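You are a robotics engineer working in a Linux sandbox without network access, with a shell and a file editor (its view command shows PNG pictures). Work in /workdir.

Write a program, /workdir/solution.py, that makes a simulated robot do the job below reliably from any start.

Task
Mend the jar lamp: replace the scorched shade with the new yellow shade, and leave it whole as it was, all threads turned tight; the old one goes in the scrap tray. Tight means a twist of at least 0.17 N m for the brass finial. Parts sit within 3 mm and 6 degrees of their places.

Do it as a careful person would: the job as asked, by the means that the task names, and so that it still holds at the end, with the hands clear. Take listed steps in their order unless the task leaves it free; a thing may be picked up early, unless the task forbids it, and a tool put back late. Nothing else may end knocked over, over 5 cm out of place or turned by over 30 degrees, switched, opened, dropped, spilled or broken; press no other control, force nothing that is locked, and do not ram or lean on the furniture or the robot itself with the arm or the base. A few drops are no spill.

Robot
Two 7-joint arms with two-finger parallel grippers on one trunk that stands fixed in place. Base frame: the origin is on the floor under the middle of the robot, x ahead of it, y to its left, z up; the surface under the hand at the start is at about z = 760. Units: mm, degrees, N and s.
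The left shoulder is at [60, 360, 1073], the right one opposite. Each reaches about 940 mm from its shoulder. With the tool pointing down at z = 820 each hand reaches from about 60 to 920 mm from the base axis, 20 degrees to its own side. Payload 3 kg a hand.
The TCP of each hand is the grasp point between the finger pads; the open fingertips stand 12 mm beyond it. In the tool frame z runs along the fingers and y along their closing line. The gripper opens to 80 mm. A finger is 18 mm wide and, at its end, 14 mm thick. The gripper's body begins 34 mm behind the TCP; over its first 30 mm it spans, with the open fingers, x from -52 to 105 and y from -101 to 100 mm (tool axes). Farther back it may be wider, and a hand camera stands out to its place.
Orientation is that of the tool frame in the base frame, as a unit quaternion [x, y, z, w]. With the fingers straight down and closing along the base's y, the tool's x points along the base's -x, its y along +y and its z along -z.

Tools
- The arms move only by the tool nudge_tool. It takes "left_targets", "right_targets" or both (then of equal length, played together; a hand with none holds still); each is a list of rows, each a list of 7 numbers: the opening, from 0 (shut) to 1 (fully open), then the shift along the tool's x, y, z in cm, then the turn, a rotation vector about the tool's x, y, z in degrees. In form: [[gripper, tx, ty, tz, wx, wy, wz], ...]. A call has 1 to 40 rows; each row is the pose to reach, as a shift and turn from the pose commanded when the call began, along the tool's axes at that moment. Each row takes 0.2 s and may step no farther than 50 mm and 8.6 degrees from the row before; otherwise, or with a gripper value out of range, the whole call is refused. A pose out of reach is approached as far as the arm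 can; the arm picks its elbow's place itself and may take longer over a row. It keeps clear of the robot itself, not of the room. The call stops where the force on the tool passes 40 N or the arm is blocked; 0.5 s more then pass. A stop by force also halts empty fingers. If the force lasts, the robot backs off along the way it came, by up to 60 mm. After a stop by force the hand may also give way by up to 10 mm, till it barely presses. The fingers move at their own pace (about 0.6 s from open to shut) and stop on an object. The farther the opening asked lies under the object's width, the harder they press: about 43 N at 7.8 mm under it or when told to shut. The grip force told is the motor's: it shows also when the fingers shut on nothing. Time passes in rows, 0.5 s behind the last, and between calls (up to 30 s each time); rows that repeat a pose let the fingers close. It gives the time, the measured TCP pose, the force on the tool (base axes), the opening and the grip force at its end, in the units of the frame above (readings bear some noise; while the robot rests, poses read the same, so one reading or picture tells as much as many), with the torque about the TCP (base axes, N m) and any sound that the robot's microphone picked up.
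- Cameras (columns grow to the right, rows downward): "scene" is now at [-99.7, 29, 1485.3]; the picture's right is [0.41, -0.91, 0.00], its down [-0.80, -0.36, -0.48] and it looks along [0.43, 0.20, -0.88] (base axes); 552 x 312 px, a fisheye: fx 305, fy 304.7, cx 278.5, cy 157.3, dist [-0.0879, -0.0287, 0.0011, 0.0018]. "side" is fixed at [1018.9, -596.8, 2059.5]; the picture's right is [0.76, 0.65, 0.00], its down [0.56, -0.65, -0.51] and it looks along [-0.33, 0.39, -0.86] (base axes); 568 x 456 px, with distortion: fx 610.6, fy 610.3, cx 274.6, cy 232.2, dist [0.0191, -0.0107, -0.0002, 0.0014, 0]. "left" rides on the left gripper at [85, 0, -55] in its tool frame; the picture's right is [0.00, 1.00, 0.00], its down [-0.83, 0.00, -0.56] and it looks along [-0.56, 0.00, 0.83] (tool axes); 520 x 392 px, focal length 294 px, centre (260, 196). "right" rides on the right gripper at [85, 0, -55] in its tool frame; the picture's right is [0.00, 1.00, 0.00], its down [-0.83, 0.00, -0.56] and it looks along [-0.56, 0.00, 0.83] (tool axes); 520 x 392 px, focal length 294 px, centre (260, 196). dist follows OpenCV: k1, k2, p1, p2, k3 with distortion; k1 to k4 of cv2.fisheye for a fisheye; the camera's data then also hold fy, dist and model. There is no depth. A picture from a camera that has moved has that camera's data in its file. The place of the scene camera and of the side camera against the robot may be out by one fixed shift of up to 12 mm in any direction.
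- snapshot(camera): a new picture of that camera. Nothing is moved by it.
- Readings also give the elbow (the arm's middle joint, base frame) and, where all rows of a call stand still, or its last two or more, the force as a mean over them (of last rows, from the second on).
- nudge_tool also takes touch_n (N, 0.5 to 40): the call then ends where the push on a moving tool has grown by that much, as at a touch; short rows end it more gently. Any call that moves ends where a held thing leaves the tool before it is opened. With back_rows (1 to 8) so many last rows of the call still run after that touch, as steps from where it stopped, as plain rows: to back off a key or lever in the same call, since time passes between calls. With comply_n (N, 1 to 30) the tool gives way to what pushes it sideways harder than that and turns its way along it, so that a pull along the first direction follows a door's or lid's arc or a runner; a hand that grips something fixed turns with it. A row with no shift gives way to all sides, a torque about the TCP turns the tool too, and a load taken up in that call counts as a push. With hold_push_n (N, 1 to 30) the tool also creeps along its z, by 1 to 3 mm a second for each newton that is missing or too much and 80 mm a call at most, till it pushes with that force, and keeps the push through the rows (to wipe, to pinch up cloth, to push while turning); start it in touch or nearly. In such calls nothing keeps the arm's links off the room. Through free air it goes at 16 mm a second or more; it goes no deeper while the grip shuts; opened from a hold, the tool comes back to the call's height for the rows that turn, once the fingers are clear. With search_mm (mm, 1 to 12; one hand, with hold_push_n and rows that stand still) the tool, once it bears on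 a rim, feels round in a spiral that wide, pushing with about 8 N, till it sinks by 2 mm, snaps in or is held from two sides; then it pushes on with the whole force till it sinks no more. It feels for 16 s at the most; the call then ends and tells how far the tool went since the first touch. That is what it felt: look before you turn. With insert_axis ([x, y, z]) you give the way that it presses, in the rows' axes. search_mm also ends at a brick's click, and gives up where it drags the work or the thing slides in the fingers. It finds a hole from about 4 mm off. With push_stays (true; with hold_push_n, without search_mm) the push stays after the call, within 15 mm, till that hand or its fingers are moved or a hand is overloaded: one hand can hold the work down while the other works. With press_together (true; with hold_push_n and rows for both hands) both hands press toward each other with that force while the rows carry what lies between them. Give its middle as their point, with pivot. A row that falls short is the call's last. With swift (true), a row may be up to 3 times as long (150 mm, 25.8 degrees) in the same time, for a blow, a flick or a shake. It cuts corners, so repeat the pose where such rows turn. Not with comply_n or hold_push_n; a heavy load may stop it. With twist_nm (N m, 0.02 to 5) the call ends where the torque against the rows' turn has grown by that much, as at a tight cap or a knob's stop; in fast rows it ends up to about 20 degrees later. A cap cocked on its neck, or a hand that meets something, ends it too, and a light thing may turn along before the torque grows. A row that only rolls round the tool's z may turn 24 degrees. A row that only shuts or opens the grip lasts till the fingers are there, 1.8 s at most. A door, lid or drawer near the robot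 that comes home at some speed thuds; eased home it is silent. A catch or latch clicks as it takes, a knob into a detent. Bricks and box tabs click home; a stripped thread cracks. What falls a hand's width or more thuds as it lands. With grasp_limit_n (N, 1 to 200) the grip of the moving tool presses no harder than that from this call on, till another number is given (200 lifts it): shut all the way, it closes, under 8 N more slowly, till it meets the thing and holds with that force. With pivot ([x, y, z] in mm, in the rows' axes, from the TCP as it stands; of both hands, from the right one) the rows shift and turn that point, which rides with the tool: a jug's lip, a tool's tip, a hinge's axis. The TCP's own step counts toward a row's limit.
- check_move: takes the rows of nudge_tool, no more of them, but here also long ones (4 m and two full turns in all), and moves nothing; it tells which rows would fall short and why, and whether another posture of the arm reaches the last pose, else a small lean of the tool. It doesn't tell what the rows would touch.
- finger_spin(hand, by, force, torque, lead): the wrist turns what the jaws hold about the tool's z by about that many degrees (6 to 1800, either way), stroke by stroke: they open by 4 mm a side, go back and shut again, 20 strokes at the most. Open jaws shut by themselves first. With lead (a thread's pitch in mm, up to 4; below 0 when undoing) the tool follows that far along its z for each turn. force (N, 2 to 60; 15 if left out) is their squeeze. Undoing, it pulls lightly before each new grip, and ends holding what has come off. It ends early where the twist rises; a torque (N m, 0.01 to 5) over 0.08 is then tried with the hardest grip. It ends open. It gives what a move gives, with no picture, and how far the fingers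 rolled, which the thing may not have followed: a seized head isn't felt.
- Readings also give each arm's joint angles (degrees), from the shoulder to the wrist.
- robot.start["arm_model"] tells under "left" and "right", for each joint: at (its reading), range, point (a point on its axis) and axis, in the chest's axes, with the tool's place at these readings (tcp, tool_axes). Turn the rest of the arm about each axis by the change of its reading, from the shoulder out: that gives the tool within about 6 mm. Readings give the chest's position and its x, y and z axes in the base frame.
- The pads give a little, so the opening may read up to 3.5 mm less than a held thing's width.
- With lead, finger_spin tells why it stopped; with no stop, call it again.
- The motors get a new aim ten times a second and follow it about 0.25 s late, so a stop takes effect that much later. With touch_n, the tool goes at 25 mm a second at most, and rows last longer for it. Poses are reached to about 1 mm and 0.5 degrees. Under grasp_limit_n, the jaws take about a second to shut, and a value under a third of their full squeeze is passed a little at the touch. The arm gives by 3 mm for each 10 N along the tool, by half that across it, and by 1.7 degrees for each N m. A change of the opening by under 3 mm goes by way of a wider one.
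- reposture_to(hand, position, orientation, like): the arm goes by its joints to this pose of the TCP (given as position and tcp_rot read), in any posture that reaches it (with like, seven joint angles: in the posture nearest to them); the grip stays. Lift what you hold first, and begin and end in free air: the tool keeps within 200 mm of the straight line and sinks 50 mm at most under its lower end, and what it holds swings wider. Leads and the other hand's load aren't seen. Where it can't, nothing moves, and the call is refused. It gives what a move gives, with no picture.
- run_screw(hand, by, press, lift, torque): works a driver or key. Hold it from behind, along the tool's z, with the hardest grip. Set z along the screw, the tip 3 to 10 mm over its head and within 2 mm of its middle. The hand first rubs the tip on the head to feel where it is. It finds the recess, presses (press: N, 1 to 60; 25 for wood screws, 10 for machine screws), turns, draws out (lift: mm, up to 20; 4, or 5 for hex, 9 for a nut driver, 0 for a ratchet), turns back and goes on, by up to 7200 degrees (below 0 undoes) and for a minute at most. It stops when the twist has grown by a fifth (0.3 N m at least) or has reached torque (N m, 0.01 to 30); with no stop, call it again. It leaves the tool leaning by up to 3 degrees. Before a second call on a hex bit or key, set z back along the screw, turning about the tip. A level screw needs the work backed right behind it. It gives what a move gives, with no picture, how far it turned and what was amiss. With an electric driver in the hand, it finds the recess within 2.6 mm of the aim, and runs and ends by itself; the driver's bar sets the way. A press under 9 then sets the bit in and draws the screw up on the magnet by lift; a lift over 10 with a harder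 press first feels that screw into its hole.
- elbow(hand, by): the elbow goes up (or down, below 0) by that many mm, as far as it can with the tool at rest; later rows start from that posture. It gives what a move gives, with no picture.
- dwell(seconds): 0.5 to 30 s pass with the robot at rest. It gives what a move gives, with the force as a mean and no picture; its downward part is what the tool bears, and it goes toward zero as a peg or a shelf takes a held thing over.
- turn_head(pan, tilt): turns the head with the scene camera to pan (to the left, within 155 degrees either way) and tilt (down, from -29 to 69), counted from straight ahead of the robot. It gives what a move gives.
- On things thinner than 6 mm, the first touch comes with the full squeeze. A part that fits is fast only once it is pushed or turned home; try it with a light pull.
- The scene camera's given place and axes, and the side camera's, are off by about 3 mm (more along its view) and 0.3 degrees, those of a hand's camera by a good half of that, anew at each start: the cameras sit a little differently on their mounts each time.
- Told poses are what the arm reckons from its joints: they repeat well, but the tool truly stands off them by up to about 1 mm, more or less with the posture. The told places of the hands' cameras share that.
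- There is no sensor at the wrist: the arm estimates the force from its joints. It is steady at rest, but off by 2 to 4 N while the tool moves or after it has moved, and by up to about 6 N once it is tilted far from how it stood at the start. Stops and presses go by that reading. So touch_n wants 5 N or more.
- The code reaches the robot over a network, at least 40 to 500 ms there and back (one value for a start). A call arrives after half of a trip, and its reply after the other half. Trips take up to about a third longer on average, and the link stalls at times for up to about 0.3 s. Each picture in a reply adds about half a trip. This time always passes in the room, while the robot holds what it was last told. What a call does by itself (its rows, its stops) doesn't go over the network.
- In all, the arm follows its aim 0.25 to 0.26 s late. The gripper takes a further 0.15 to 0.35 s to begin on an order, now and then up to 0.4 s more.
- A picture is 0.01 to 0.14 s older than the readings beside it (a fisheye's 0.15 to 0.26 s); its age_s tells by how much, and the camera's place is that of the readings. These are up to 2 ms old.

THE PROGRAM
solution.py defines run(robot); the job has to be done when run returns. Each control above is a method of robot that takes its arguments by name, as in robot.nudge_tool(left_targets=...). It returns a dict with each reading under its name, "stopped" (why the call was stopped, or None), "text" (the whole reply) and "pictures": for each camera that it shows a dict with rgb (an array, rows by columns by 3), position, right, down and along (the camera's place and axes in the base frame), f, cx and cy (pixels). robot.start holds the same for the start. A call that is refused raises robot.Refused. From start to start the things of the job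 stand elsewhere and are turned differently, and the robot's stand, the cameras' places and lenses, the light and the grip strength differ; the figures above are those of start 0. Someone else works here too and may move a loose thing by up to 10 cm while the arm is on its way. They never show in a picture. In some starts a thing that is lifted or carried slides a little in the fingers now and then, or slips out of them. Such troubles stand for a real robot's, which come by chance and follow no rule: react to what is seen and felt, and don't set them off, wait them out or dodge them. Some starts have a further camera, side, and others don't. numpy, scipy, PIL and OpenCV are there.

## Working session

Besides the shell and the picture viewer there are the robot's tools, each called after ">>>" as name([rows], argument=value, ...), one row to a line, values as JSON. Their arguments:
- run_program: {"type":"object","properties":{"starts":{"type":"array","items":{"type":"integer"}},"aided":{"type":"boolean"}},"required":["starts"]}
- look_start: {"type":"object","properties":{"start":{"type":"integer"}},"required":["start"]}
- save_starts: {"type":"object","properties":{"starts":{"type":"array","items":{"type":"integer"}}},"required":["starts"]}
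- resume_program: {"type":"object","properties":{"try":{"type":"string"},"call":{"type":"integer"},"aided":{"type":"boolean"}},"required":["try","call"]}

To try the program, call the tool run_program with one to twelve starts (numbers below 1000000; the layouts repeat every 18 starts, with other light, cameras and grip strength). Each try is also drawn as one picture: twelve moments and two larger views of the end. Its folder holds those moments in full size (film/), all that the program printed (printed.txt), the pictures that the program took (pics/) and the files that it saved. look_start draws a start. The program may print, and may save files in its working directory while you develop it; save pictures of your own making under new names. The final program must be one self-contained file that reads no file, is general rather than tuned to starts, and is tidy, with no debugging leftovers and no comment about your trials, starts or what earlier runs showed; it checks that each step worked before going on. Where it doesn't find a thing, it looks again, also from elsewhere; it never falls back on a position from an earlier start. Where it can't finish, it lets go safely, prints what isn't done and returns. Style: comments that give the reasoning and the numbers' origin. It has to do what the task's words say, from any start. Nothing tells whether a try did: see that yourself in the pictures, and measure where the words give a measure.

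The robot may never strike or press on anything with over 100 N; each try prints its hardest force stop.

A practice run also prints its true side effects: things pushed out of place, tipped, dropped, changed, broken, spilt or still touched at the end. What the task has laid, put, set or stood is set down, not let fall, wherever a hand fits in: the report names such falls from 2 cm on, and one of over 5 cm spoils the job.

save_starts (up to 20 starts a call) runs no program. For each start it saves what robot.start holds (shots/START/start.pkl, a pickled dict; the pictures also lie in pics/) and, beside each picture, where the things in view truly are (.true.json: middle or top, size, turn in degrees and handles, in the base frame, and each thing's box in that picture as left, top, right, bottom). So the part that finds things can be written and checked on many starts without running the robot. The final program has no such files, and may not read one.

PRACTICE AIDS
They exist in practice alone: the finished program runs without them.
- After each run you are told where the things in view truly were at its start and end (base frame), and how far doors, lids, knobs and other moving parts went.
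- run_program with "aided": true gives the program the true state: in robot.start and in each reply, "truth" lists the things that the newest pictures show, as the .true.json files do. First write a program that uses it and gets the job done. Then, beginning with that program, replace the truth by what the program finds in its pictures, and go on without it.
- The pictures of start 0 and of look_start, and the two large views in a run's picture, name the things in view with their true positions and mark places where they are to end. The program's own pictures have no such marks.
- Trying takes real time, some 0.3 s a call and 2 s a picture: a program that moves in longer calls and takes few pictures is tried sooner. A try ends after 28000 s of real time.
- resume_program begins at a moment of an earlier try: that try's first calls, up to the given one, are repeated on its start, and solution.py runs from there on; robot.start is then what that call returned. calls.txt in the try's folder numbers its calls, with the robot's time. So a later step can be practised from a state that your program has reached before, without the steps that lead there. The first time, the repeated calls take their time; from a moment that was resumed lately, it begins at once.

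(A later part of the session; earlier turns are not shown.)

```bash
cd /workdir && ls runs/019_start10 | grep -v view_ ; cat runs/019_start10/printed.txt; for s in 0 12 14 4 2; do echo "== $s"; awk '/>> set_finial_on_stud/{f=1} f' runs/019_start$s/log.txt | python3 -c "
import sys,re
lamp=None;fin=None;last=None
for l in sys.stdin:
    m=re.search(r'TRUTH (blue jar lamp|brass finial) \(\[(.*?)\], (\S+),',l)
    if m:
        if m[1][1]=='l': lamp=(m[2],float(m[3]))
        else: fin=(m[2],float(m[3]))
        continue
    if '#' in l and 'snapshot' not in l:
        if last and lamp and fin and ('hold_push' in last or 'dwell' in last or 'touch' in last):
            mm=re.search(r'#(\d+).*?-> \((.*?)\) yaw (\S+).*F (\S+) Tz (\S+)',last)
            if mm: print(mm[1],'hand',mm[2],mm[3],'F',mm[4],'Tz',mm[5],'STOP' if 'stopped' in last else '','| lamp',lamp,'rel',(fin[1]-lamp[1])%360)
            else: print('     ',last.strip()[9:],'rel',(fin[1]-lamp[1])%360)
        last=l
"; done
```

```text
calls.txt
film
film.png
log.txt
pics
printed.txt
solution.py
Done: find the lamp, the yellow shade and the tray.
Done: take the finial off.
Done: put the scorched shade in the tray.
Done: seat the yellow shade on the lamp.
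Setback: the lamp is not as it was a moment ago.
Setback: the lamp is not as it was a moment ago.
Stopped, as the finial is out of reach. Not done: screw the finial on tight; check the lamp.
calls 425 views 57 t 591.6
== 0
278 hand 598.1,-41.2,956.8 -149.3 F (-2.4,-1.8,2.1) Tz 0.05 STOP | lamp ('598.0, -41.0, 850.0', -100.0) rel 357.0
279 hand 598.8,-40.8,957.1 -149.6 F (-2.2,-1.8,2.1) Tz 0.04 STOP | lamp ('598.0, -41.0, 850.0', -100.0) rel 356.0
286 hand 598.1,-40.9,956.9 -59.5 F (-4.1,-1.2,8.2) Tz 0.02  | lamp ('598.0, -41.0, 850.0', -100.0) rel 86.0
293 hand 598.6,-41.4,956.6 -59.2 F (-3.8,0.0,6.9) Tz -0.02  | lamp ('599.0, -41.0, 850.0', -101.0) rel 178.0
302 hand 598.8,-41.6,955.0 -59.6 F (-2.5,2.7,6.1) Tz 0.0  | lamp ('599.0, -42.0, 850.0', -101.0) rel 268.0
311 hand 599.2,-41.4,954.2 -59.3 F (-3.4,1.0,6.4) Tz 0.1  | lamp ('599.0, -42.0, 850.0', -101.0) rel 357.0
318 hand 599.3,-41.5,953.6 -59.2 F (-2.7,1.8,7.5) Tz -0.05  | lamp ('599.0, -41.0, 850.0', -102.0) rel 89.0
326 hand 599.5,-41.7,953.6 -59.2 F (-1.9,2.0,4.7) Tz 0.04  | lamp ('600.0, -42.0, 850.0', -102.0) rel 179.0
333 hand 600.1,-41.9,952.4 -59.3 F (-4.7,2.1,6.7) Tz -0.02  | lamp ('600.0, -42.0, 850.0', -102.0) rel 269.0
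340 hand 600.6,-41.2,952.6 -59.3 F (-2.1,0.6,5.6) Tz 0.05  | lamp ('601.0, -41.0, 850.0', -103.0) rel 0.0
347 hand 601.8,-41.2,950.7 -164.3 F (0.6,0.5,0.6) Tz 0.01 STOP | lamp ('602.0, -41.0, 849.0', -105.0) rel 347.0
      #354 dwell F (-1.9,-3.1,0.1) T (0.09,-0.03,0.01) rel 347.0
355 hand 602.7,-42.2,951.6 135.1 F (-5.8,-3.9,17.4) Tz 0.0  | lamp ('602.0, -41.0, 850.0', -105.0) rel 347.0
356 hand 602.6,-42.2,951.6 131.5 F (-5.8,-4.0,18.4) Tz 0.22  | lamp ('602.0, -41.0, 850.0', -105.0) rel 344.0
      #357 dwell F (-6.2,-3.9,18.1) T (-0.01,0.07,0.15) rel 344.0
358 hand 603.5,-40.7,951.7 127.2 F (-6.1,0.3,18.0) Tz 0.19  | lamp ('602.0, -39.0, 850.0', -108.0) rel 343.0
      #359 dwell F (-5.9,0.4,18.2) T (-0.12,0.11,0.12) rel 342.0
360 hand 603.6,-40.0,951.8 123.7 F (-4.9,1.5,17.6) Tz 0.12  | lamp ('603.0, -39.0, 850.0', -109.0) rel 340.0
      #361 dwell F (-4.8,1.6,17.3) T (0.06,-0.28,0.00) rel 340.0
362 hand 604.2,-39.6,951.6 119.7 F (-2.1,1.2,17.7) Tz 0.3  | lamp ('604.0, -38.0, 849.0', -111.0) rel 339.0
      #363 dwell F (-1.6,1.5,17.1) T (0.06,-0.02,0.13) rel 338.0
364 hand 604.2,-39.9,951.6 115.8 F (-1.2,1.0,17.6) Tz 0.2  | lamp ('604.0, -38.0, 849.0', -111.0) rel 336.0
      #365 dwell F (-1.2,0.9,17.0) T (0.19,0.05,0.10) rel 336.0
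366 hand 604.3,-40.1,951.5 111.8 F (-1.1,0.7,16.0) Tz 0.26  | lamp ('604.0, -38.0, 849.0', -111.0) rel 336.0
      #367 dwell F (-2.1,0.7,18.1) T (0.05,-0.07,0.14) rel 336.0
368 hand 604.2,-40.2,951.1 107.6 F (-1.0,0.3,15.8) Tz 0.32  | lamp ('604.0, -38.0, 849.0', -111.0) rel 335.0
      #369 dwell F (-1.8,0.2,18.8) T (-0.01,0.06,0.24) rel 335.0
370 hand 604.2,-40.6,950.9 103.6 F (-0.9,0.8,16.3) Tz 0.38  | lamp ('604.0, -38.0, 849.0', -111.0) rel 334.0
      #371 dwell F (-1.5,1.4,18.3) T (-0.01,0.06,0.14) rel 334.0
372 hand 604.2,-40.7,950.7 99.8 F (-0.7,1.6,14.2) Tz 0.43  | lamp ('604.0, -38.0, 849.0', -111.0) rel 332.0
      #373 dwell F (-1.9,2.1,18.4) T (-0.21,0.09,0.19) rel 332.0
374 hand 604.0,-40.7,950.1 95.6 F (-2.1,0.1,16.5) Tz 0.23  | lamp ('604.0, -38.0, 849.0', -111.0) rel 332.0
      #375 dwell F (-4.8,-0.8,17.5) T (0.04,0.04,0.13) rel 332.0
376 hand 603.9,-40.7,949.6 91.8 F (-4.3,-1.4,18.3) Tz 0.18  | lamp ('604.0, -38.0, 849.0', -111.0) rel 331.0
      #377 dwell F (-4.8,-1.4,18.3) T (-0.02,-0.15,0.11) rel 331.0
378 hand 604.0,-40.9,948.9 87.6 F (-5.3,-0.6,17.0) Tz 0.21  | lamp ('604.0, -38.0, 850.0', -112.0) rel 332.0
      #379 dwell F (-4.8,-0.3,18.5) T (0.00,-0.02,0.20) rel 332.0
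380 hand 603.9,-40.8,948.5 83.8 F (-4.1,-1.3,16.9) Tz 0.21  | lamp ('604.0, -38.0, 849.0', -112.0) rel 332.0
      #381 dwell F (-4.3,-0.7,17.0) T (0.08,-0.18,0.14) rel 332.0
382 hand 603.6,-41.1,948.3 79.9 F (-5.5,-1.3,17.8) Tz 0.49  | lamp ('604.0, -38.0, 849.0', -112.0) rel 331.0
      #383 dwell F (-5.5,-0.7,18.3) T (0.17,-0.15,0.28) rel 331.0
384 hand 603.6,-40.8,948.1 75.9 F (-5.8,-0.3,17.3) Tz 0.36  | lamp ('604.0, -38.0, 849.0', -112.0) rel 330.0
      #385 dwell F (-5.4,0.3,17.4) T (-0.02,-0.19,0.21) rel 329.0
386 hand 603.5,-40.7,947.8 71.8 F (-4.7,-0.1,13.9) Tz 0.45  | lamp ('604.0, -38.0, 849.0', -113.0) rel 330.0
      #387 dwell F (-6.2,0.4,18.7) T (-0.13,-0.12,0.20) rel 330.0
388 hand 603.4,-40.4,947.7 67.7 F (-4.0,-1.4,17.5) Tz 0.21  | lamp ('604.0, -38.0, 849.0', -113.0) rel 329.0
      #389 dwell F (-4.6,-0.8,17.2) T (0.07,-0.02,0.10) rel 329.0
390 hand 603.3,-40.2,947.3 63.8 F (-4.1,0.2,16.6) Tz 0.43  | lamp ('604.0, -38.0, 849.0', -113.0) rel 329.0
      #391 dwell F (-4.9,0.6,17.7) T (0.12,-0.21,0.28) rel 329.0
392 hand 603.6,-40.2,946.6 59.8 F (-5.0,1.1,16.7) Tz 0.32  | lamp ('605.0, -37.0, 850.0', -114.0) rel 329.0
      #393 dwell F (-4.9,0.9,16.8) T (0.08,-0.19,0.15) rel 329.0
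394 hand 604.3,-39.5,946.6 55.9 F (-0.8,2.2,16.2) Tz 0.37  | lamp ('606.0, -37.0, 849.0', -116.0) rel 329.0
      #395 dwell F (-1.8,3.1,18.2) T (-0.10,-0.11,0.25) rel 328.0
400 hand 607.2,-39.1,955.2 -149.7 F (0.1,-1.3,1.7) Tz 0.09  | lamp ('609.0, -38.0, 849.0', -112.0) rel 329.0
404 hand 608.4,-38.8,949.5 -150.6 F (-1.2,-3.3,2.0) Tz 0.16 STOP | lamp ('609.0, -38.0, 850.0', -107.0) rel 328.0
      #411 dwell F (0.4,-2.9,1.3) T (0.22,0.11,-0.01) rel 328.0
412 hand 609.5,-39.3,952.1 135.3 F (-5.3,-4.7,18.2) Tz 0.0  | lamp ('609.0, -38.0, 850.0', -107.0) rel 328.0
413 hand 609.7,-39.2,951.8 132.0 F (-5.7,-4.3,17.6) Tz 0.26  | lamp ('609.0, -38.0, 850.0', -108.0) rel 328.0
      #414 dwell F (-6.4,-3.9,18.9) T (0.01,0.11,0.15) rel 328.0
415 hand 609.7,-38.2,951.6 127.8 F (-6.1,-1.5,19.4) Tz 0.21  | lamp ('609.0, -37.0, 849.0', -110.0) rel 328.0
      #416 dwell F (-6.2,-2.1,18.0) T (-0.12,-0.02,0.14) rel 328.0
417 hand 610.1,-38.2,951.4 124.0 F (-3.9,-1.3,17.5) Tz 0.33  | lamp ('609.0, -37.0, 849.0', -110.0) rel 327.0
      #418 dwell F (-3.2,-0.5,17.0) T (0.04,-0.01,0.24) rel 327.0
419 hand 610.1,-38.2,951.2 119.6 F (-0.8,-0.2,15.5) Tz 0.19  | lamp ('609.0, -36.0, 849.0', -111.0) rel 328.0
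      #420 dwell F (-4.1,-1.1,16.8) T (-0.10,0.07,-0.01) rel 328.0
421 hand 610.4,-38.7,950.8 115.8 F (-2.9,-1.8,18.2) Tz 0.3  | lamp ('609.0, -36.0, 849.0', -111.0) rel 327.0
      #422 dwell F (-3.0,-1.3,18.2) T (0.07,0.16,0.17) rel 327.0
423 hand 610.3,-38.3,950.4 111.9 F (-5.5,-3.8,21.0) Tz 0.27  | lamp ('609.0, -36.0, 850.0', -111.0) rel 326.0
      #424 dwell F (-2.8,-1.5,18.3) T (0.09,0.13,0.16) rel 327.0
425 hand 610.2,-38.3,949.9 107.8 F (-5.7,-1.6,18.7) Tz 0.28  | lamp ('609.0, -36.0, 850.0', -112.0) rel 327.0
      #426 dwell F (-5.8,-1.9,18.4) T (0.00,0.09,0.17) rel 327.0
427 hand 610.3,-38.0,949.6 103.9 F (-2.9,0.3,15.5) Tz 0.33  | lamp ('610.0, -35.0, 849.0', -113.0) rel 327.0
      #428 dwell F (-3.0,0.7,17.6) T (-0.12,0.01,0.26) rel 327.0
429 hand 610.1,-38.2,949.3 99.8 F (-5.0,0.2,17.1) Tz 0.11  | lamp ('610.0, -35.0, 849.0', -113.0) rel 327.0
      #430 dwell F (-4.4,0.5,16.9) T (-0.06,-0.08,0.10) rel 327.0
431 hand 610.2,-37.8,949.0 95.7 F (-2.4,-0.8,16.2) Tz 0.22  | lamp ('610.0, -35.0, 849.0', -114.0) rel 327.0
      #432 dwell F (-4.9,-0.7,17.3) T (0.04,-0.12,0.17) rel 327.0
433 hand 610.2,-38.0,948.4 92.3 F (-5.7,-0.5,16.2) Tz 0.42  | lamp ('610.0, -35.0, 849.0', -114.0) rel 326.0
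      #434 dwell F (-6.4,0.4,18.8) T (-0.11,-0.02,0.26) rel 326.0
435 hand 610.0,-38.0,948.1 88.1 F (-4.6,-0.7,16.8) Tz 0.34  | lamp ('610.0, -35.0, 849.0', -114.0) rel 326.0
      #436 dwell F (-5.3,-1.1,17.1) T (0.11,-0.15,0.23) rel 325.0
== 12
267 hand 772.9,-46.3,957.1 -156.2 F (0.9,-3.5,-2.1) Tz 0.11 STOP | lamp ('773.0, -47.0, 850.0', -132.0) rel 80.0
268 hand 773.1,-45.5,957.3 -156.2 F (0.7,-2.6,-1.3) Tz 0.02 STOP | lamp ('773.0, -47.0, 850.0', -132.0) rel 80.0
275 hand 772.6,-45.7,956.7 -66.4 F (-4.7,-2.5,8.5) Tz -0.05  | lamp ('773.0, -47.0, 850.0', -132.0) rel 170.0
283 hand 772.9,-45.9,955.5 -66.0 F (-2.6,-0.4,6.9) Tz 0.03  | lamp ('773.0, -47.0, 850.0', -132.0) rel 260.0
290 hand 772.5,-45.6,954.9 -66.0 F (-4.4,-1.6,6.2) Tz -0.03  | lamp ('773.0, -47.0, 849.0', -132.0) rel 350.0
297 hand 773.2,-45.7,954.2 -66.0 F (-4.4,1.5,7.8) Tz -0.04  | lamp ('773.0, -46.0, 850.0', -132.0) rel 80.0
304 hand 772.7,-45.5,953.7 -66.2 F (-3.1,0.4,7.4) Tz -0.04  | lamp ('773.0, -46.0, 849.0', -132.0) rel 170.0
311 hand 772.9,-44.9,953.2 -66.3 F (-5.5,-0.1,7.7) Tz 0.02  | lamp ('773.0, -46.0, 850.0', -133.0) rel 260.0
318 hand 773.6,-45.4,952.8 -65.9 F (-3.2,1.7,7.2) Tz -0.07  | lamp ('774.0, -46.0, 850.0', -133.0) rel 350.0
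325 hand 773.8,-44.8,951.2 -65.9 F (-4.5,-2.2,6.0) Tz 0.02  | lamp ('774.0, -46.0, 850.0', -134.0) rel 81.0
333 hand 775.2,-44.5,951.2 -171.5 F (-0.4,-0.7,-2.1) Tz -0.09 STOP | lamp ('774.0, -45.0, 849.0', -135.0) rel 66.0
      #340 dwell F (-0.2,-1.6,-1.9) T (0.04,0.21,-0.05) rel 66.0
341 hand 775.1,-45.6,951.9 128.9 F (-2.2,-2.9,14.5) Tz -0.12  | lamp ('774.0, -45.0, 849.0', -135.0) rel 66.0
342 hand 775.1,-44.9,951.9 125.3 F (-2.6,-3.0,12.3) Tz 0.15  | lamp ('774.0, -44.0, 849.0', -136.0) rel 64.0
      #343 dwell F (-2.9,-3.2,12.6) T (-0.11,0.25,0.03) rel 64.0
344 hand 774.6,-44.1,951.8 121.2 F (-1.9,-3.0,10.3) Tz 0.08  | lamp ('774.0, -44.0, 849.0', -137.0) rel 61.0
      #345 dwell F (-1.8,-3.1,12.5) T (0.10,0.22,0.08) rel 61.0
346 hand 774.5,-44.1,951.5 117.1 F (-4.8,-2.2,13.9) Tz 0.22  | lamp ('774.0, -43.0, 849.0', -137.0) rel 60.0
      #347 dwell F (-4.6,-2.2,13.7) T (0.11,-0.01,0.05) rel 60.0
348 hand 774.6,-44.4,951.1 113.5 F (-2.0,-2.3,12.6) Tz 0.07  | lamp ('774.0, -43.0, 849.0', -137.0) rel 59.0
      #349 dwell F (-4.5,-2.9,13.1) T (0.13,-0.01,0.00) rel 59.0
350 hand 774.6,-44.5,950.6 109.1 F (-3.6,-1.5,13.1) Tz 0.29  | lamp ('774.0, -43.0, 849.0', -137.0) rel 59.0
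      #351 dwell F (-3.1,-1.6,12.2) T (0.00,0.26,0.15) rel 59.0
352 hand 775.2,-43.8,950.6 105.3 F (-5.0,-1.2,12.3) Tz 0.2  | lamp ('775.0, -43.0, 850.0', -138.0) rel 58.0
      #353 dwell F (-5.5,-0.5,13.0) T (-0.13,0.02,0.04) rel 58.0
354 hand 774.8,-43.1,950.4 101.4 F (-4.9,-0.4,14.3) Tz 0.35  | lamp ('775.0, -42.0, 849.0', -140.0) rel 57.0
      #355 dwell F (-4.6,-0.6,13.2) T (0.13,0.12,0.08) rel 57.0
356 hand 774.7,-43.2,950.1 97.3 F (-3.2,-0.6,11.7) Tz 0.28  | lamp ('775.0, -42.0, 849.0', -140.0) rel 56.0
      #357 dwell F (-4.1,-0.9,12.5) T (-0.01,0.09,0.19) rel 56.0
358 hand 774.9,-42.8,949.7 93.2 F (-2.7,0.3,13.6) Tz 0.1  | lamp ('775.0, -41.0, 849.0', -141.0) rel 56.0
      #359 dwell F (-2.6,-0.3,14.1) T (-0.07,0.21,0.00) rel 56.0
360 hand 774.8,-43.1,949.3 89.1 F (-3.5,0.1,11.6) Tz 0.28  | lamp ('775.0, -41.0, 849.0', -141.0) rel 55.0
      #361 dwell F (-3.6,0.8,13.1) T (-0.09,0.26,0.16) rel 55.0
362 hand 775.1,-42.7,949.2 85.1 F (-4.1,1.0,12.8) Tz 0.27  | lamp ('775.0, -41.0, 849.0', -142.0) rel 55.0
      #363 dwell F (-4.1,0.9,12.2) T (-0.09,0.18,0.20) rel 55.0
364 hand 775.0,-42.7,948.8 81.2 F (-1.3,3.5,13.8) Tz 0.19  | lamp ('775.0, -40.0, 849.0', -142.0) rel 55.0
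      #365 dwell F (-1.9,2.9,14.1) T (-0.13,0.37,0.07) rel 54.0
366 hand 775.0,-42.7,948.2 77.5 F (-2.3,1.4,11.4) Tz 0.34  | lamp ('776.0, -40.0, 849.0', -143.0) rel 55.0
      #367 dwell F (-1.8,3.0,13.6) T (-0.16,0.39,0.19) rel 54.0
368 hand 775.0,-42.2,948.2 73.2 F (-2.2,1.4,12.2) Tz 0.16  | lamp ('776.0, -39.0, 850.0', -144.0) rel 54.0
      #369 dwell F (-1.8,2.0,12.5) T (-0.14,0.14,0.05) rel 54.0
370 hand 774.7,-42.4,947.8 69.3 F (-1.8,0.7,13.1) Tz 0.28  | lamp ('776.0, -39.0, 849.0', -144.0) rel 54.0
      #371 dwell F (-1.8,0.7,12.7) T (0.07,0.30,0.14) rel 53.0
372 hand 774.6,-42.3,947.4 65.3 F (-4.9,0.6,15.2) Tz 0.24  | lamp ('776.0, -39.0, 850.0', -145.0) rel 54.0
      #373 dwell F (-2.1,1.2,13.1) T (0.09,0.20,0.15) rel 54.0
374 hand 774.5,-42.2,947.1 61.4 F (-1.8,0.7,15.0) Tz 0.22  | lamp ('777.0, -39.0, 849.0', -146.0) rel 54.0
      #375 dwell F (-2.5,0.7,13.8) T (0.15,0.04,0.16) rel 54.0
376 hand 774.7,-42.3,947.0 57.6 F (0.5,1.4,11.5) Tz 0.21  | lamp ('777.0, -39.0, 849.0', -147.0) rel 53.0
      #377 dwell F (-0.9,0.7,12.9) T (0.19,0.38,0.09) rel 53.0
378 hand 774.9,-42.2,946.8 53.3 F (-3.0,0.1,13.2) Tz 0.32  | lamp ('778.0, -38.0, 849.0', -148.0) rel 53.0
      #379 dwell F (-3.2,0.2,13.2) T (0.12,0.14,0.13) rel 53.0
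380 hand 775.4,-41.8,946.6 49.2 F (-0.2,0.3,13.5) Tz 0.01  | lamp ('779.0, -38.0, 849.0', -150.0) rel 53.0
      #381 dwell F (-0.4,0.9,13.5) T (0.22,0.13,-0.02) rel 53.0
386 hand 779.5,-43.7,954.5 -156.3 F (1.1,1.2,-3.8) Tz -0.02  | lamp ('781.0, -43.0, 849.0', -141.0) rel 53.0
389 hand 781.2,-44.2,949.6 -162.2 F (-0.2,0.1,-2.8) Tz 0.01 STOP | lamp ('783.0, -44.0, 850.0', -143.0) rel 53.0
      #396 dwell F (0.6,-0.9,-2.0) T (-0.15,0.41,-0.06) rel 53.0
397 hand 784.4,-44.7,951.4 128.4 F (-2.3,-4.1,14.1) Tz -0.06  | lamp ('783.0, -44.0, 850.0', -143.0) rel 53.0
398 hand 784.6,-43.6,951.4 124.8 F (-5.5,-4.1,14.3) Tz 0.13  | lamp ('783.0, -42.0, 850.0', -145.0) rel 53.0
      #399 dwell F (-5.5,-4.1,14.0) T (0.15,0.06,0.03) rel 53.0
400 hand 784.5,-43.8,951.1 121.2 F (-4.3,-2.3,10.9) Tz 0.25  | lamp ('783.0, -42.0, 849.0', -145.0) rel 52.0
      #401 dwell F (-5.0,-0.7,12.6) T (0.08,0.08,0.04) rel 52.0
402 hand 784.5,-43.7,950.6 116.9 F (-5.0,-3.3,12.1) Tz 0.18  | lamp ('784.0, -42.0, 850.0', -145.0) rel 52.0
      #403 dwell F (-4.4,-3.4,12.5) T (0.05,0.23,0.10) rel 53.0
404 hand 784.2,-43.7,950.3 112.8 F (-0.3,-1.2,11.0) Tz 0.16  | lamp ('783.0, -42.0, 849.0', -146.0) rel 52.0
      #405 dwell F (-3.7,-3.4,12.2) T (0.16,0.30,0.06) rel 52.0
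406 hand 784.3,-43.7,950.0 109.0 F (-2.9,-3.6,15.1) Tz 0.33  | lamp ('783.0, -41.0, 850.0', -146.0) rel 51.0
      #407 dwell F (-1.0,-1.4,13.5) T (-0.07,0.47,0.09) rel 51.0
408 hand 784.1,-42.3,949.8 104.8 F (-4.6,1.1,11.5) Tz 0.12  | lamp ('784.0, -40.0, 850.0', -148.0) rel 51.0
      #409 dwell F (-5.0,0.9,13.3) T (-0.13,0.16,-0.02) rel 52.0
410 hand 784.7,-41.6,949.4 101.0 F (-3.1,1.4,12.2) Tz 0.19  | lamp ('784.0, -39.0, 849.0', -150.0) rel 51.0
      #411 dwell F (-2.5,1.9,12.5) T (-0.04,0.15,0.08) rel 51.0
412 hand 784.9,-42.1,949.1 97.1 F (-0.9,2.1,13.1) Tz 0.23  | lamp ('785.0, -39.0, 849.0', -151.0) rel 51.0
      #413 dwell F (0.0,2.2,12.8) T (-0.06,0.38,0.01) rel 51.0
414 hand 784.6,-42.5,948.6 93.0 F (0.3,1.3,13.0) Tz 0.21  | lamp ('785.0, -39.0, 849.0', -151.0) rel 51.0
      #415 dwell F (0.4,1.4,13.5) T (0.04,0.43,0.06) rel 51.0
416 hand 784.4,-42.7,948.3 88.9 F (-2.6,0.5,12.9) Tz 0.28  | lamp ('785.0, -39.0, 849.0', -151.0) rel 50.0
      #417 dwell F (-3.5,0.1,14.0) T (-0.17,0.30,0.14) rel 50.0
418 hand 784.2,-42.4,948.1 85.1 F (-3.7,0.6,11.6) Tz 0.23  | lamp ('785.0, -39.0, 849.0', -152.0) rel 50.0
      #419 dwell F (-6.0,1.5,13.4) T (-0.05,0.07,0.10) rel 50.0
420 hand 785.0,-41.8,948.1 81.1 F (-2.2,-0.5,12.6) Tz 0.29  | lamp ('786.0, -38.0, 849.0', -154.0) rel 50.0
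< truncated lines 179-313 >
...1 F (-0.5,-0.1,14.9) Tz 0.09  | lamp ('803.0, -75.0, 849.0', 180.0) rel 331.0
      #374 dwell F (0.3,-0.3,15.8) T (-0.08,0.08,0.14) rel 331.0
375 hand 803.3,-74.6,950.4 66.0 F (-0.7,0.5,15.9) Tz -0.01  | lamp ('803.0, -75.0, 849.0', 180.0) rel 327.0
      #376 dwell F (-1.2,0.3,16.5) T (-0.10,0.15,0.01) rel 327.0
377 hand 803.3,-74.6,950.4 62.1 F (-0.4,-0.7,16.5) Tz 0.03  | lamp ('803.0, -75.0, 849.0', 180.0) rel 323.0
      #378 dwell F (-0.4,-0.4,16.5) T (-0.29,0.05,0.02) rel 323.0
379 hand 803.4,-74.7,950.3 57.9 F (0.3,-0.6,17.7) Tz 0.02  | lamp ('803.0, -75.0, 849.0', 180.0) rel 319.0
      #380 dwell F (0.4,-0.5,17.6) T (-0.18,0.10,0.01) rel 319.0
381 hand 803.4,-74.7,950.3 53.7 F (-0.5,-1.1,15.5) Tz 0.09  | lamp ('803.0, -75.0, 849.0', 180.0) rel 315.0
      #382 dwell F (-0.2,-0.6,15.2) T (-0.06,0.11,0.07) rel 315.0
383 hand 803.5,-74.7,950.3 49.9 F (-0.6,-1.2,15.6) Tz 0.05  | lamp ('803.0, -75.0, 849.0', 180.0) rel 311.0
      #384 dwell F (-0.3,-0.8,15.7) T (-0.15,0.07,0.02) rel 311.0
385 hand 803.5,-74.7,950.3 46.1 F (0.3,-1.5,17.8) Tz 0.1  | lamp ('803.0, -75.0, 849.0', 180.0) rel 307.0
      #386 dwell F (0.7,-1.3,17.4) T (-0.02,0.25,0.03) rel 307.0
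391 hand 803.2,-74.5,956.1 -158.7 F (-1.3,0.9,0.2) Tz 0.07  | lamp ('803.0, -75.0, 849.0', 180.0) rel 307.0
396 hand 803.0,-73.8,950.9 49.7 F (0.0,2.7,0.8) Tz -0.16 STOP | lamp ('803.0, -75.0, 850.0', 177.0) rel 159.0
      #405 dwell F (-1.6,-0.2,0.0) T (-0.25,0.03,0.11) rel 159.0
406 hand 801.9,-73.6,950.3 126.1 F (-4.6,-1.8,16.7) Tz 0.11  | lamp ('803.0, -75.0, 850.0', 177.0) rel 159.0
407 hand 801.9,-73.3,950.2 122.9 F (-3.7,-0.9,14.9) Tz 0.4  | lamp ('803.0, -74.0, 849.0', 177.0) rel 156.0
      #408 dwell F (-3.9,-1.6,16.5) T (-0.20,0.16,0.25) rel 156.0
409 hand 802.3,-71.0,950.4 118.4 F (-5.5,0.2,16.9) Tz 0.18  | lamp ('803.0, -72.0, 850.0', 173.0) rel 156.0
      #410 dwell F (-5.7,1.0,17.0) T (-0.07,-0.01,0.04) rel 156.0
411 hand 802.4,-70.8,950.3 114.7 F (-5.2,1.3,17.7) Tz 0.29  | lamp ('803.0, -72.0, 850.0', 173.0) rel 153.0
      #412 dwell F (-1.8,3.1,16.2) T (-0.12,0.11,0.10) rel 153.0
413 hand 802.6,-71.0,950.1 110.8 F (2.4,4.1,16.1) Tz 0.46  | lamp ('803.0, -72.0, 849.0', 172.0) rel 152.0
      #414 dwell F (1.6,4.2,16.5) T (-0.34,0.18,0.37) rel 152.0
415 hand 802.7,-70.9,949.6 106.7 F (-3.7,1.7,14.1) Tz 0.42  | lamp ('803.0, -72.0, 850.0', 172.0) rel 152.0
      #416 dwell F (-4.0,1.1,15.6) T (0.03,0.04,0.32) rel 151.0
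417 hand 802.8,-71.1,949.3 102.8 F (-1.7,1.4,15.1) Tz 0.14  | lamp ('803.0, -72.0, 849.0', 172.0) rel 151.0
      #418 dwell F (-1.5,1.9,15.1) T (-0.10,0.13,0.12) rel 151.0
419 hand 803.0,-71.6,948.9 98.6 F (3.1,2.8,13.4) Tz 0.31  | lamp ('803.0, -72.0, 849.0', 172.0) rel 151.0
      #420 dwell F (0.3,2.0,15.7) T (-0.14,0.14,0.18) rel 151.0
421 hand 803.1,-71.8,948.4 94.8 F (1.1,1.7,15.5) Tz 0.42  | lamp ('803.0, -72.0, 849.0', 172.0) rel 151.0
      #422 dwell F (1.4,1.9,15.7) T (-0.11,0.34,0.33) rel 150.0
423 hand 802.9,-72.0,948.0 90.8 F (0.6,1.2,14.9) Tz 0.4  | lamp ('803.0, -72.0, 849.0', 172.0) rel 150.0
      #424 dwell F (1.3,1.6,15.5) T (-0.26,0.01,0.20) rel 150.0
425 hand 803.0,-72.0,947.7 86.8 F (0.1,2.0,15.4) Tz 0.24  | lamp ('803.0, -72.0, 849.0', 172.0) rel 149.0
      #426 dwell F (0.0,2.3,15.4) T (-0.24,0.06,0.13) rel 149.0
427 hand 803.1,-71.6,947.6 82.9 F (-0.2,2.3,16.2) Tz 0.39  | lamp ('803.0, -72.0, 849.0', 172.0) rel 149.0
      #428 dwell F (-0.4,2.6,16.5) T (-0.26,0.01,0.23) rel 149.0
429 hand 803.1,-71.5,947.2 78.4 F (0.3,1.1,14.6) Tz 0.2  | lamp ('803.0, -72.0, 849.0', 172.0) rel 149.0
      #430 dwell F (0.6,0.6,16.0) T (-0.14,0.02,0.25) rel 149.0
431 hand 803.1,-71.3,946.7 74.9 F (0.5,0.6,17.6) Tz 0.4  | lamp ('803.0, -72.0, 849.0', 172.0) rel 148.0
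      #432 dwell F (0.4,0.7,17.2) T (-0.13,0.11,0.21) rel 148.0
433 hand 803.1,-71.3,946.4 70.9 F (2.3,0.3,15.2) Tz 0.6  | lamp ('803.0, -72.0, 849.0', 171.0) rel 149.0
      #434 dwell F (2.6,1.5,15.7) T (-0.02,0.26,0.31) rel 149.0
435 hand 803.2,-71.5,946.3 67.2 F (0.3,0.2,15.0) Tz 0.29  | lamp ('803.0, -72.0, 849.0', 171.0) rel 148.0
      #436 dwell F (0.8,1.0,16.2) T (-0.21,0.32,0.08) rel 148.0
437 hand 803.2,-71.5,945.9 62.7 F (2.0,1.0,14.6) Tz 0.39  | lamp ('803.0, -72.0, 849.0', 171.0) rel 148.0
      #438 dwell F (1.8,1.0,16.4) T (-0.18,0.21,0.40) rel 148.0
439 hand 803.3,-71.6,945.4 58.6 F (0.9,1.6,14.3) Tz 0.36  | lamp ('803.0, -72.0, 849.0', 171.0) rel 148.0
      #440 dwell F (0.0,1.7,16.2) T (-0.12,0.21,0.22) rel 148.0
441 hand 803.4,-71.5,945.1 54.9 F (-0.9,2.1,15.9) Tz 0.41  | lamp ('803.0, -72.0, 849.0', 171.0) rel 147.0
      #442 dwell F (-0.9,2.9,15.9) T (-0.29,0.11,0.24) rel 147.0
443 hand 803.4,-71.5,944.9 50.9 F (-2.6,1.6,15.9) Tz 0.46  | lamp ('803.0, -72.0, 849.0', 171.0) rel 147.0
      #444 dwell F (-2.0,1.7,15.9) T (-0.22,-0.02,0.30) rel 146.0
445 hand 803.5,-71.5,944.6 46.9 F (-2.5,1.7,15.6) Tz 0.44  | lamp ('803.0, -72.0, 849.0', 171.0) rel 146.0
      #446 dwell F (-2.6,1.9,15.5) T (-0.27,-0.19,0.30) rel 146.0
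451 hand 796.1,-74.2,955.8 -159.0 F (0.1,-0.3,-0.8) Tz 0.23  | lamp ('797.0, -75.0, 849.0', -178.0) rel 146.0
454 hand 797.1,-73.2,951.5 -162.3 F (-0.1,1.3,0.2) Tz 0.08 STOP | lamp ('797.0, -74.0, 849.0', -176.0) rel 146.0
      #461 dwell F (2.3,1.7,-0.3) T (0.05,-0.28,-0.03) rel 146.0
462 hand 796.3,-73.1,951.1 126.3 F (-2.8,-0.7,17.4) Tz 0.01  | lamp ('797.0, -74.0, 849.0', -176.0) rel 146.0
463 hand 796.4,-73.1,950.8 122.9 F (-3.9,-0.6,17.6) Tz 0.34  | lamp ('797.0, -74.0, 849.0', -176.0) rel 146.0
      #464 dwell F (-3.4,-0.5,17.1) T (-0.30,0.16,0.16) rel 145.0
465 hand 796.4,-73.1,950.6 119.1 F (1.7,-0.1,16.5) Tz 0.29  | lamp ('797.0, -74.0, 849.0', -176.0) rel 145.0
      #466 dwell F (1.3,-1.1,16.7) T (-0.13,0.39,0.16) rel 146.0
467 hand 796.5,-73.0,950.2 114.7 F (-3.4,-1.3,15.4) Tz 0.38  | lamp ('797.0, -74.0, 849.0', -177.0) rel 146.0
      #468 dwell F (-3.5,-0.8,14.7) T (-0.18,0.14,0.20) rel 145.0
469 hand 796.6,-72.9,949.8 110.8 F (-2.5,-2.3,15.7) Tz 0.19  | lamp ('797.0, -73.0, 849.0', -177.0) rel 145.0
      #470 dwell F (-2.8,-1.5,15.9) T (-0.11,0.07,0.08) rel 145.0
471 hand 796.6,-72.7,949.4 106.7 F (-3.0,-2.4,16.5) Tz 0.25  | lamp ('797.0, -73.0, 849.0', -177.0) rel 145.0
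      #472 dwell F (-3.7,-2.4,17.4) T (-0.06,0.15,0.12) rel 145.0
473 hand 796.7,-72.8,949.1 102.7 F (-3.1,-2.1,15.0) Tz 0.29  | lamp ('797.0, -73.0, 849.0', -177.0) rel 145.0
      #474 dwell F (-3.6,-1.9,16.6) T (-0.19,0.18,0.19) rel 145.0
475 hand 796.9,-72.3,948.7 98.8 F (1.3,-0.7,14.5) Tz 0.35  | lamp ('797.0, -73.0, 849.0', -178.0) rel 145.0
      #476 dwell F (-3.2,-0.8,16.8) T (0.00,0.12,0.12) rel 144.0
477 hand 796.9,-72.4,948.3 95.1 F (0.1,1.4,16.4) Tz 0.4  | lamp ('797.0, -73.0, 849.0', -178.0) rel 144.0
      #478 dwell F (0.2,1.5,16.5) T (-0.02,0.05,0.19) rel 144.0
479 hand 797.2,-72.1,947.9 90.8 F (-1.8,1.5,14.7) Tz 0.32  | lamp ('797.0, -73.0, 849.0', -178.0) rel 144.0
      #480 dwell F (-1.9,1.8,16.1) T (-0.12,0.17,0.18) rel 143.0
481 hand 797.2,-72.0,947.5 86.6 F (-3.0,1.2,16.3) Tz 0.29  | lamp ('797.0, -73.0, 849.0', -178.0) rel 143.0
      #482 dwell F (-2.5,1.3,16.8) T (-0.29,0.01,0.16) rel 143.0
483 hand 797.1,-71.8,947.4 82.8 F (0.9,1.3,15.6) Tz 0.47  | lamp ('797.0, -73.0, 849.0', -178.0) rel 143.0
      #484 dwell F (1.5,0.8,15.3) T (0.00,0.13,0.39) rel 143.0
== 4
227 hand 636.9,212.9,956.5 75.5 F (1.1,-0.2,-0.4) Tz 0.13 STOP | lamp ('638.0, 213.0, 849.0', -109.0) rel 268.0
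228 hand 636.8,212.9,956.5 75.5 F (2.0,-0.2,-0.8) Tz 0.06 STOP | lamp ('638.0, 213.0, 849.0', -109.0) rel 268.0
236 hand 637.0,212.9,954.7 165.5 F (0.1,-1.0,7.6) Tz 0.09  | lamp ('638.0, 213.0, 849.0', -109.0) rel 358.0
244 hand 636.1,213.0,955.5 165.6 F (-0.2,-1.6,7.1) Tz 0.11  | lamp ('637.0, 213.0, 849.0', -109.0) rel 88.0
253 hand 636.9,212.8,954.6 166.0 F (1.2,0.3,8.2) Tz 0.09  | lamp ('637.0, 213.0, 849.0', -109.0) rel 178.0
262 hand 636.4,212.8,953.9 165.6 F (-0.6,1.4,8.5) Tz 0.1  | lamp ('637.0, 213.0, 849.0', -109.0) rel 268.0
270 hand 636.7,212.8,953.1 165.8 F (2.3,1.6,8.2) Tz 0.07  | lamp ('637.0, 213.0, 849.0', -109.0) rel 358.0
277 hand 636.2,212.8,952.7 165.6 F (3.1,-0.5,6.2) Tz 0.12  | lamp ('637.0, 213.0, 850.0', -109.0) rel 87.0
286 hand 635.4,213.0,951.3 165.6 F (0.0,-0.6,7.1) Tz 0.03  | lamp ('636.0, 213.0, 849.0', -109.0) rel 177.0
293 hand 635.6,213.1,950.2 165.5 F (0.8,-1.5,8.5) Tz 0.14  | lamp ('636.0, 213.0, 849.0', -109.0) rel 267.0
301 hand 635.5,213.1,951.0 68.0 F (0.3,0.3,0.8) Tz -0.02 STOP | lamp ('636.0, 213.0, 849.0', -110.0) rel 260.0
      #310 dwell F (1.1,-0.9,-0.5) T (-0.05,0.08,0.00) rel 259.0
311 hand 634.0,213.4,951.4 0.5 F (-5.4,0.1,18.1) Tz -0.02  | lamp ('636.0, 214.0, 850.0', -109.0) rel 259.0
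312 hand 634.6,213.7,951.6 -3.3 F (-4.5,-1.0,17.0) Tz 0.16  | lamp ('636.0, 214.0, 850.0', -110.0) rel 258.0
      #313 dwell F (-4.9,-0.8,17.6) T (-0.03,0.00,0.03) rel 258.0
314 hand 634.4,214.1,951.4 -7.0 F (-5.1,0.6,16.7) Tz 0.23  | lamp ('636.0, 215.0, 850.0', -111.0) rel 256.0
      #315 dwell F (-5.1,1.0,17.1) T (-0.15,0.05,0.13) rel 256.0
316 hand 634.8,214.6,951.0 -11.1 F (-4.6,1.6,18.6) Tz 0.35  | lamp ('636.0, 215.0, 850.0', -111.0) rel 254.0
      #317 dwell F (-2.6,1.7,17.0) T (0.02,0.09,0.04) rel 254.0
318 hand 634.8,214.7,950.9 -14.9 F (-3.5,0.4,16.7) Tz 0.29  | lamp ('636.0, 215.0, 849.0', -111.0) rel 250.0
      #319 dwell F (-3.2,-0.1,16.7) T (-0.11,0.03,0.18) rel 250.0
320 hand 635.0,214.7,950.9 -18.6 F (-3.3,-0.8,16.5) Tz 0.21  | lamp ('636.0, 215.0, 849.0', -111.0) rel 247.0
      #321 dwell F (-3.6,-0.5,18.3) T (-0.06,0.10,0.13) rel 247.0
322 hand 635.3,214.8,950.8 -22.8 F (-4.3,-0.6,19.1) Tz 0.32  | lamp ('636.0, 215.0, 849.0', -111.0) rel 245.0
      #323 dwell F (-3.5,-0.6,18.5) T (-0.02,-0.05,0.12) rel 244.0
324 hand 635.4,214.6,950.5 -26.7 F (-3.1,-0.5,19.0) Tz 0.35  | lamp ('636.0, 215.0, 849.0', -111.0) rel 244.0
      #325 dwell F (-2.3,-0.4,18.6) T (0.04,0.08,0.08) rel 243.0
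326 hand 635.5,214.6,950.0 -30.9 F (0.8,-0.5,16.3) Tz 0.42  | lamp ('636.0, 215.0, 849.0', -111.0) rel 243.0
      #327 dwell F (1.0,-0.6,16.2) T (0.06,0.02,0.21) rel 243.0
328 hand 635.8,214.5,949.4 -35.0 F (1.0,-1.7,16.2) Tz 0.38  | lamp ('636.0, 215.0, 849.0', -111.0) rel 243.0
      #329 dwell F (0.5,-1.4,18.0) T (0.14,0.14,0.29) rel 243.0
330 hand 635.9,214.5,949.0 -38.9 F (0.9,-0.7,15.9) Tz 0.21  | lamp ('636.0, 215.0, 849.0', -111.0) rel 242.0
      #331 dwell F (0.6,-0.9,18.0) T (0.12,0.25,0.23) rel 242.0
332 hand 635.6,214.7,948.5 -42.7 F (1.8,-1.1,15.8) Tz 0.28  | lamp ('636.0, 215.0, 849.0', -111.0) rel 242.0
      #333 dwell F (1.7,-0.4,16.7) T (-0.06,0.20,0.18) rel 242.0
334 hand 635.7,214.7,948.2 -46.4 F (1.3,-0.8,15.9) Tz 0.53  | lamp ('636.0, 215.0, 849.0', -111.0) rel 241.0
      #335 dwell F (1.0,-1.0,17.9) T (0.08,0.24,0.36) rel 241.0
== 2
227 hand 554.5,173.4,956.0 159.3 F (-3.1,1.4,8.5) Tz -0.04  | lamp ('555.0, 173.0, 850.0', -54.0) rel 2.0
234 hand 555.2,174.0,955.3 159.7 F (-5.0,2.0,9.1) Tz 0.04  | lamp ('555.0, 173.0, 850.0', -54.0) rel 93.0
241 hand 555.0,172.6,954.6 -68.7 F (0.0,1.1,0.5) Tz 0.26 STOP | lamp ('554.0, 173.0, 849.0', -54.0) rel 315.0
248 hand 555.0,173.3,954.8 -34.2 F (-0.2,1.4,0.7) Tz 0.17 STOP | lamp ('554.0, 173.0, 849.0', -54.0) rel 211.0
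255 hand 555.7,173.5,953.6 159.6 F (-4.4,1.9,7.0) Tz -0.12  | lamp ('555.0, 173.0, 850.0', -54.0) rel 301.0
263 hand 555.7,173.7,953.1 159.6 F (-4.8,2.6,7.7) Tz 0.04  | lamp ('556.0, 173.0, 850.0', -55.0) rel 32.0
270 hand 555.7,173.8,952.8 159.6 F (-3.7,2.7,6.7) Tz -0.01  | lamp ('556.0, 173.0, 850.0', -55.0) rel 122.0
277 hand 556.2,173.8,951.3 159.7 F (-4.4,3.6,6.9) Tz 0.03  | lamp ('556.0, 174.0, 850.0', -55.0) rel 213.0
284 hand 557.0,174.2,950.6 159.4 F (-2.3,3.0,7.6) Tz -0.03  | lamp ('557.0, 174.0, 850.0', -56.0) rel 304.0
291 hand 557.0,174.4,951.6 54.2 F (-2.6,0.7,0.6) Tz 0.09 STOP | lamp ('557.0, 174.0, 850.0', -56.0) rel 288.0
      #298 dwell F (-0.1,0.3,0.3) T (0.03,0.23,-0.08) rel 288.0
299 hand 558.2,174.4,951.1 -5.3 F (-5.9,2.9,17.1) Tz -0.04  | lamp ('557.0, 174.0, 850.0', -56.0) rel 288.0
300 hand 558.3,174.2,951.1 -9.1 F (-6.9,4.0,20.3) Tz -0.07  | lamp ('557.0, 174.0, 850.0', -56.0) rel 284.0
      #301 dwell F (-6.8,3.9,19.4) T (0.01,0.25,-0.05) rel 284.0
302 hand 558.3,174.2,951.1 -13.4 F (-5.3,2.0,17.9) Tz 0.03  | lamp ('557.0, 174.0, 850.0', -56.0) rel 280.0
      #303 dwell F (-5.1,1.8,18.0) T (0.13,0.17,0.04) rel 280.0
304 hand 558.5,174.2,951.1 -17.0 F (-6.3,2.1,19.0) Tz 0.02  | lamp ('557.0, 174.0, 850.0', -56.0) rel 277.0
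      #305 dwell F (-6.4,2.3,18.7) T (-0.05,0.17,-0.01) rel 277.0
306 hand 558.5,174.2,951.0 -21.1 F (-5.7,1.2,18.9) Tz 0.05  | lamp ('557.0, 174.0, 850.0', -56.0) rel 273.0
      #307 dwell F (-6.0,1.4,18.6) T (0.05,0.19,-0.01) rel 272.0
308 hand 558.4,174.2,950.9 -25.1 F (-4.0,1.0,18.3) Tz 0.18  | lamp ('557.0, 174.0, 850.0', -56.0) rel 269.0
      #309 dwell F (-3.5,0.7,18.5) T (-0.03,0.29,0.11) rel 268.0
310 hand 558.3,174.1,950.8 -29.3 F (-4.3,1.4,18.5) Tz 0.12  | lamp ('557.0, 174.0, 849.0', -56.0) rel 265.0
      #311 dwell F (-4.0,1.0,18.7) T (-0.06,0.20,0.08) rel 265.0
312 hand 558.3,174.0,950.8 -33.2 F (-2.9,0.8,17.4) Tz 0.21  | lamp ('557.0, 174.0, 849.0', -57.0) rel 262.0
      #313 dwell F (-2.9,0.9,17.8) T (-0.29,0.30,0.04) rel 262.0
314 hand 558.4,173.9,950.6 -37.0 F (-2.8,0.0,18.7) Tz 0.1  | lamp ('557.0, 174.0, 849.0', -57.0) rel 260.0
      #315 dwell F (-2.8,0.2,18.4) T (-0.10,0.23,0.01) rel 259.0
316 hand 558.4,173.6,950.1 -41.1 F (-3.3,-0.4,18.0) Tz 0.15  | lamp ('557.0, 174.0, 849.0', -57.0) rel 258.0
      #317 dwell F (-3.0,-0.1,18.2) T (-0.07,0.30,0.05) rel 258.0
318 hand 558.5,173.4,949.9 -45.0 F (-3.3,0.7,19.2) Tz 0.28  | lamp ('557.0, 174.0, 849.0', -57.0) rel 256.0
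      #319 dwell F (-2.5,0.9,18.7) T (-0.31,0.33,0.14) rel 255.0
320 hand 558.4,173.4,949.7 -48.7 F (-2.6,0.2,17.1) Tz 0.24  | lamp ('557.0, 174.0, 849.0', -57.0) rel 253.0
      #321 dwell F (-2.5,0.4,17.0) T (-0.26,0.22,0.08) rel 253.0
322 hand 558.6,173.4,949.5 -52.8 F (-4.2,0.5,18.5) Tz 0.3  | lamp ('557.0, 174.0, 849.0', -57.0) rel 250.0
      #323 dwell F (-4.2,0.3,18.8) T (-0.17,0.11,0.13) rel 250.0
324 hand 558.5,173.3,949.3 -56.6 F (-4.9,0.4,18.4) Tz 0.42  | lamp ('557.0, 175.0, 849.0', -57.0) rel 248.0
      #325 dwell F (-5.0,0.7,19.0) T (-0.19,0.06,0.14) rel 247.0
326 hand 558.5,173.1,949.2 -60.7 F (-3.6,-1.4,19.3) Tz 0.4  | lamp ('557.0, 175.0, 849.0', -57.0) rel 245.0
      #327 dwell F (-3.6,-1.3,18.6) T (-0.01,0.14,0.15) rel 244.0
328 hand 558.4,173.1,949.0 -64.7 F (-2.5,-3.1,16.7) Tz 0.35  | lamp ('557.0, 175.0, 849.0', -57.0) rel 243.0
      #329 dwell F (-2.5,-2.5,18.3) T (-0.02,0.21,0.18) rel 243.0
330 hand 558.2,172.9,948.6 -68.9 F (-6.0,-1.7,18.3) Tz 0.22  | lamp ('557.0, 175.0, 850.0', -58.0) rel 244.0
      #331 dwell F (-6.5,-1.5,18.4) T (-0.02,0.21,0.11) rel 244.0
332 hand 558.5,173.0,948.3 -73.0 F (-6.6,-2.2,17.5) Tz 0.26  | lamp ('557.0, 175.0, 850.0', -58.0) rel 243.0
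      #333 dwell F (-6.5,-2.0,17.4) T (0.05,0.14,0.15) rel 243.0
```

```bash
cd /workdir && awk '/>> check/{f=1} f' runs/019_start4/log.txt | cut -c1-200 | head -12; grep "TRUTH yellow\|TRUTH blue" runs/019_start4/log.txt | tail -4; for s in 0 12 14 4 2 10; do echo "== $s: $(awk '/>> set_finial_on_stud/{f=1} f' runs/019_start$s/log.txt | grep finial_gap | awk '{print $(NF-1)}' | tr '\n' ' ')"; echo "   off: $(awk '/>> comes_off/{exit} 1' runs/019_start$s/log.txt | grep finial_gap | awk '{print $(NF-1)}' | tr '\n' ' ')"; done
```

```text
[ 481.6] >> check
[ 481.6] >> inspect left yellow shade
[ 482.4] #338 l 1 rows (0.5,-0.0,-0.0,-1.2,-0.2,-0.2,0.0)  -> (633.9,214.1,995.4) yaw -47.5 tilt 0.3 F (0.1,0.1,-1.4) Tz -0.08 w 39.8 0.2 j7 -30.4 
[ 483.5] #340 snapshot left view 51
[ 483.5] >> spot_shade  yellow shade
[ 483.5]     settle_shade 0.78 (634.8,215.0,935.0) yaw -23.1 tilt 0.2 (0.1s)
[ 483.5]     finial_gap 1.51 (0.0s)
[ 483.5] !! check GiveUp the lamp is not whole
[ 483.5] >> put_down
[ 484.8] #341 l 2 rows (0.5,-0.0,0.0,-1.9,0.0,0.0,0.0)  -> (634.2,214.2,1014.9) yaw -47.5 tilt 0.3 F (0.8,-0.7,-0.5) Tz -0.12 w 39.8 0.1 j7 -30.8 
[ 487.1] #342 l 9 rows (0.5,28.1,-3.2,-18.6,0.1,0.2,-47.5)  -> (420.2,398.8,1200.3) yaw 0.1 tilt 0.1 F (0.2,-0.2,-1.7) Tz 0.08 w 39.8 0.1 j7 -8.7 
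[ 461.2]       TRUTH yellow shade ([635.0, 215.0, 890.0], -113.0, 0)
[ 479.2]       TRUTH blue jar lamp ([637.0, 215.0, 849.0], -112.0, 0)
[ 480.4]       TRUTH yellow shade ([635.0, 216.0, 890.0], -113.0, 0)
[ 481.6]       TRUTH yellow shade ([635.0, 215.0, 890.0], -113.0, 0)
== 0: None 6.91 6.10 5.13 4.39 3.62 2.84 2.18 1.60 0.46 0.97 0.50 1.00 1.05 
   off: -0.20 0.96 1.20 1.78 2.24 2.92 3.68 4.22 4.88 5.56 
== 12: 7.07 6.21 5.49 4.68 4.04 3.24 2.60 1.31 0.69 1.10 0.76 1.15 -1.55 1.20 1.12 
   off: -0.02 0.97 1.05 1.78 2.41 3.13 3.93 4.66 5.39 6.12 
== 14: 6.69 6.41 5.60 4.83 4.18 3.48 2.66 1.73 0.63 0.64 0.53 0.38 -0.04 0.29 -0.09 -0.16 
   off: -0.29 1.11 1.18 1.84 2.55 3.13 3.96 4.71 5.41 6.11 
== 4: 6.20 5.54 4.64 3.98 3.21 2.52 1.75 0.63 0.51 1.06 1.51 
   off: -0.22 0.22 0.54 1.10 1.32 1.93 2.61 3.41 4.12 4.87 5.68 
== 2: 5.65 5.00 4.39 3.93 3.52 2.94 1.99 1.14 0.59 0.22 -0.61 -0.16 
   off: -0.11 0.41 0.74 1.46 2.18 2.86 3.63 4.57 4.60 4.99 5.70 
== 10: 6.13 5.46 4.70 3.93 3.31 2.62 2.00 1.43 0.75 -0.23 -2.13 -0.81 -0.07 -0.41 None -1.18 1.34 
   off: 0.24 0.55 0.72 1.45 1.86 2.74 3.46 4.37 5.28 6.07 
```

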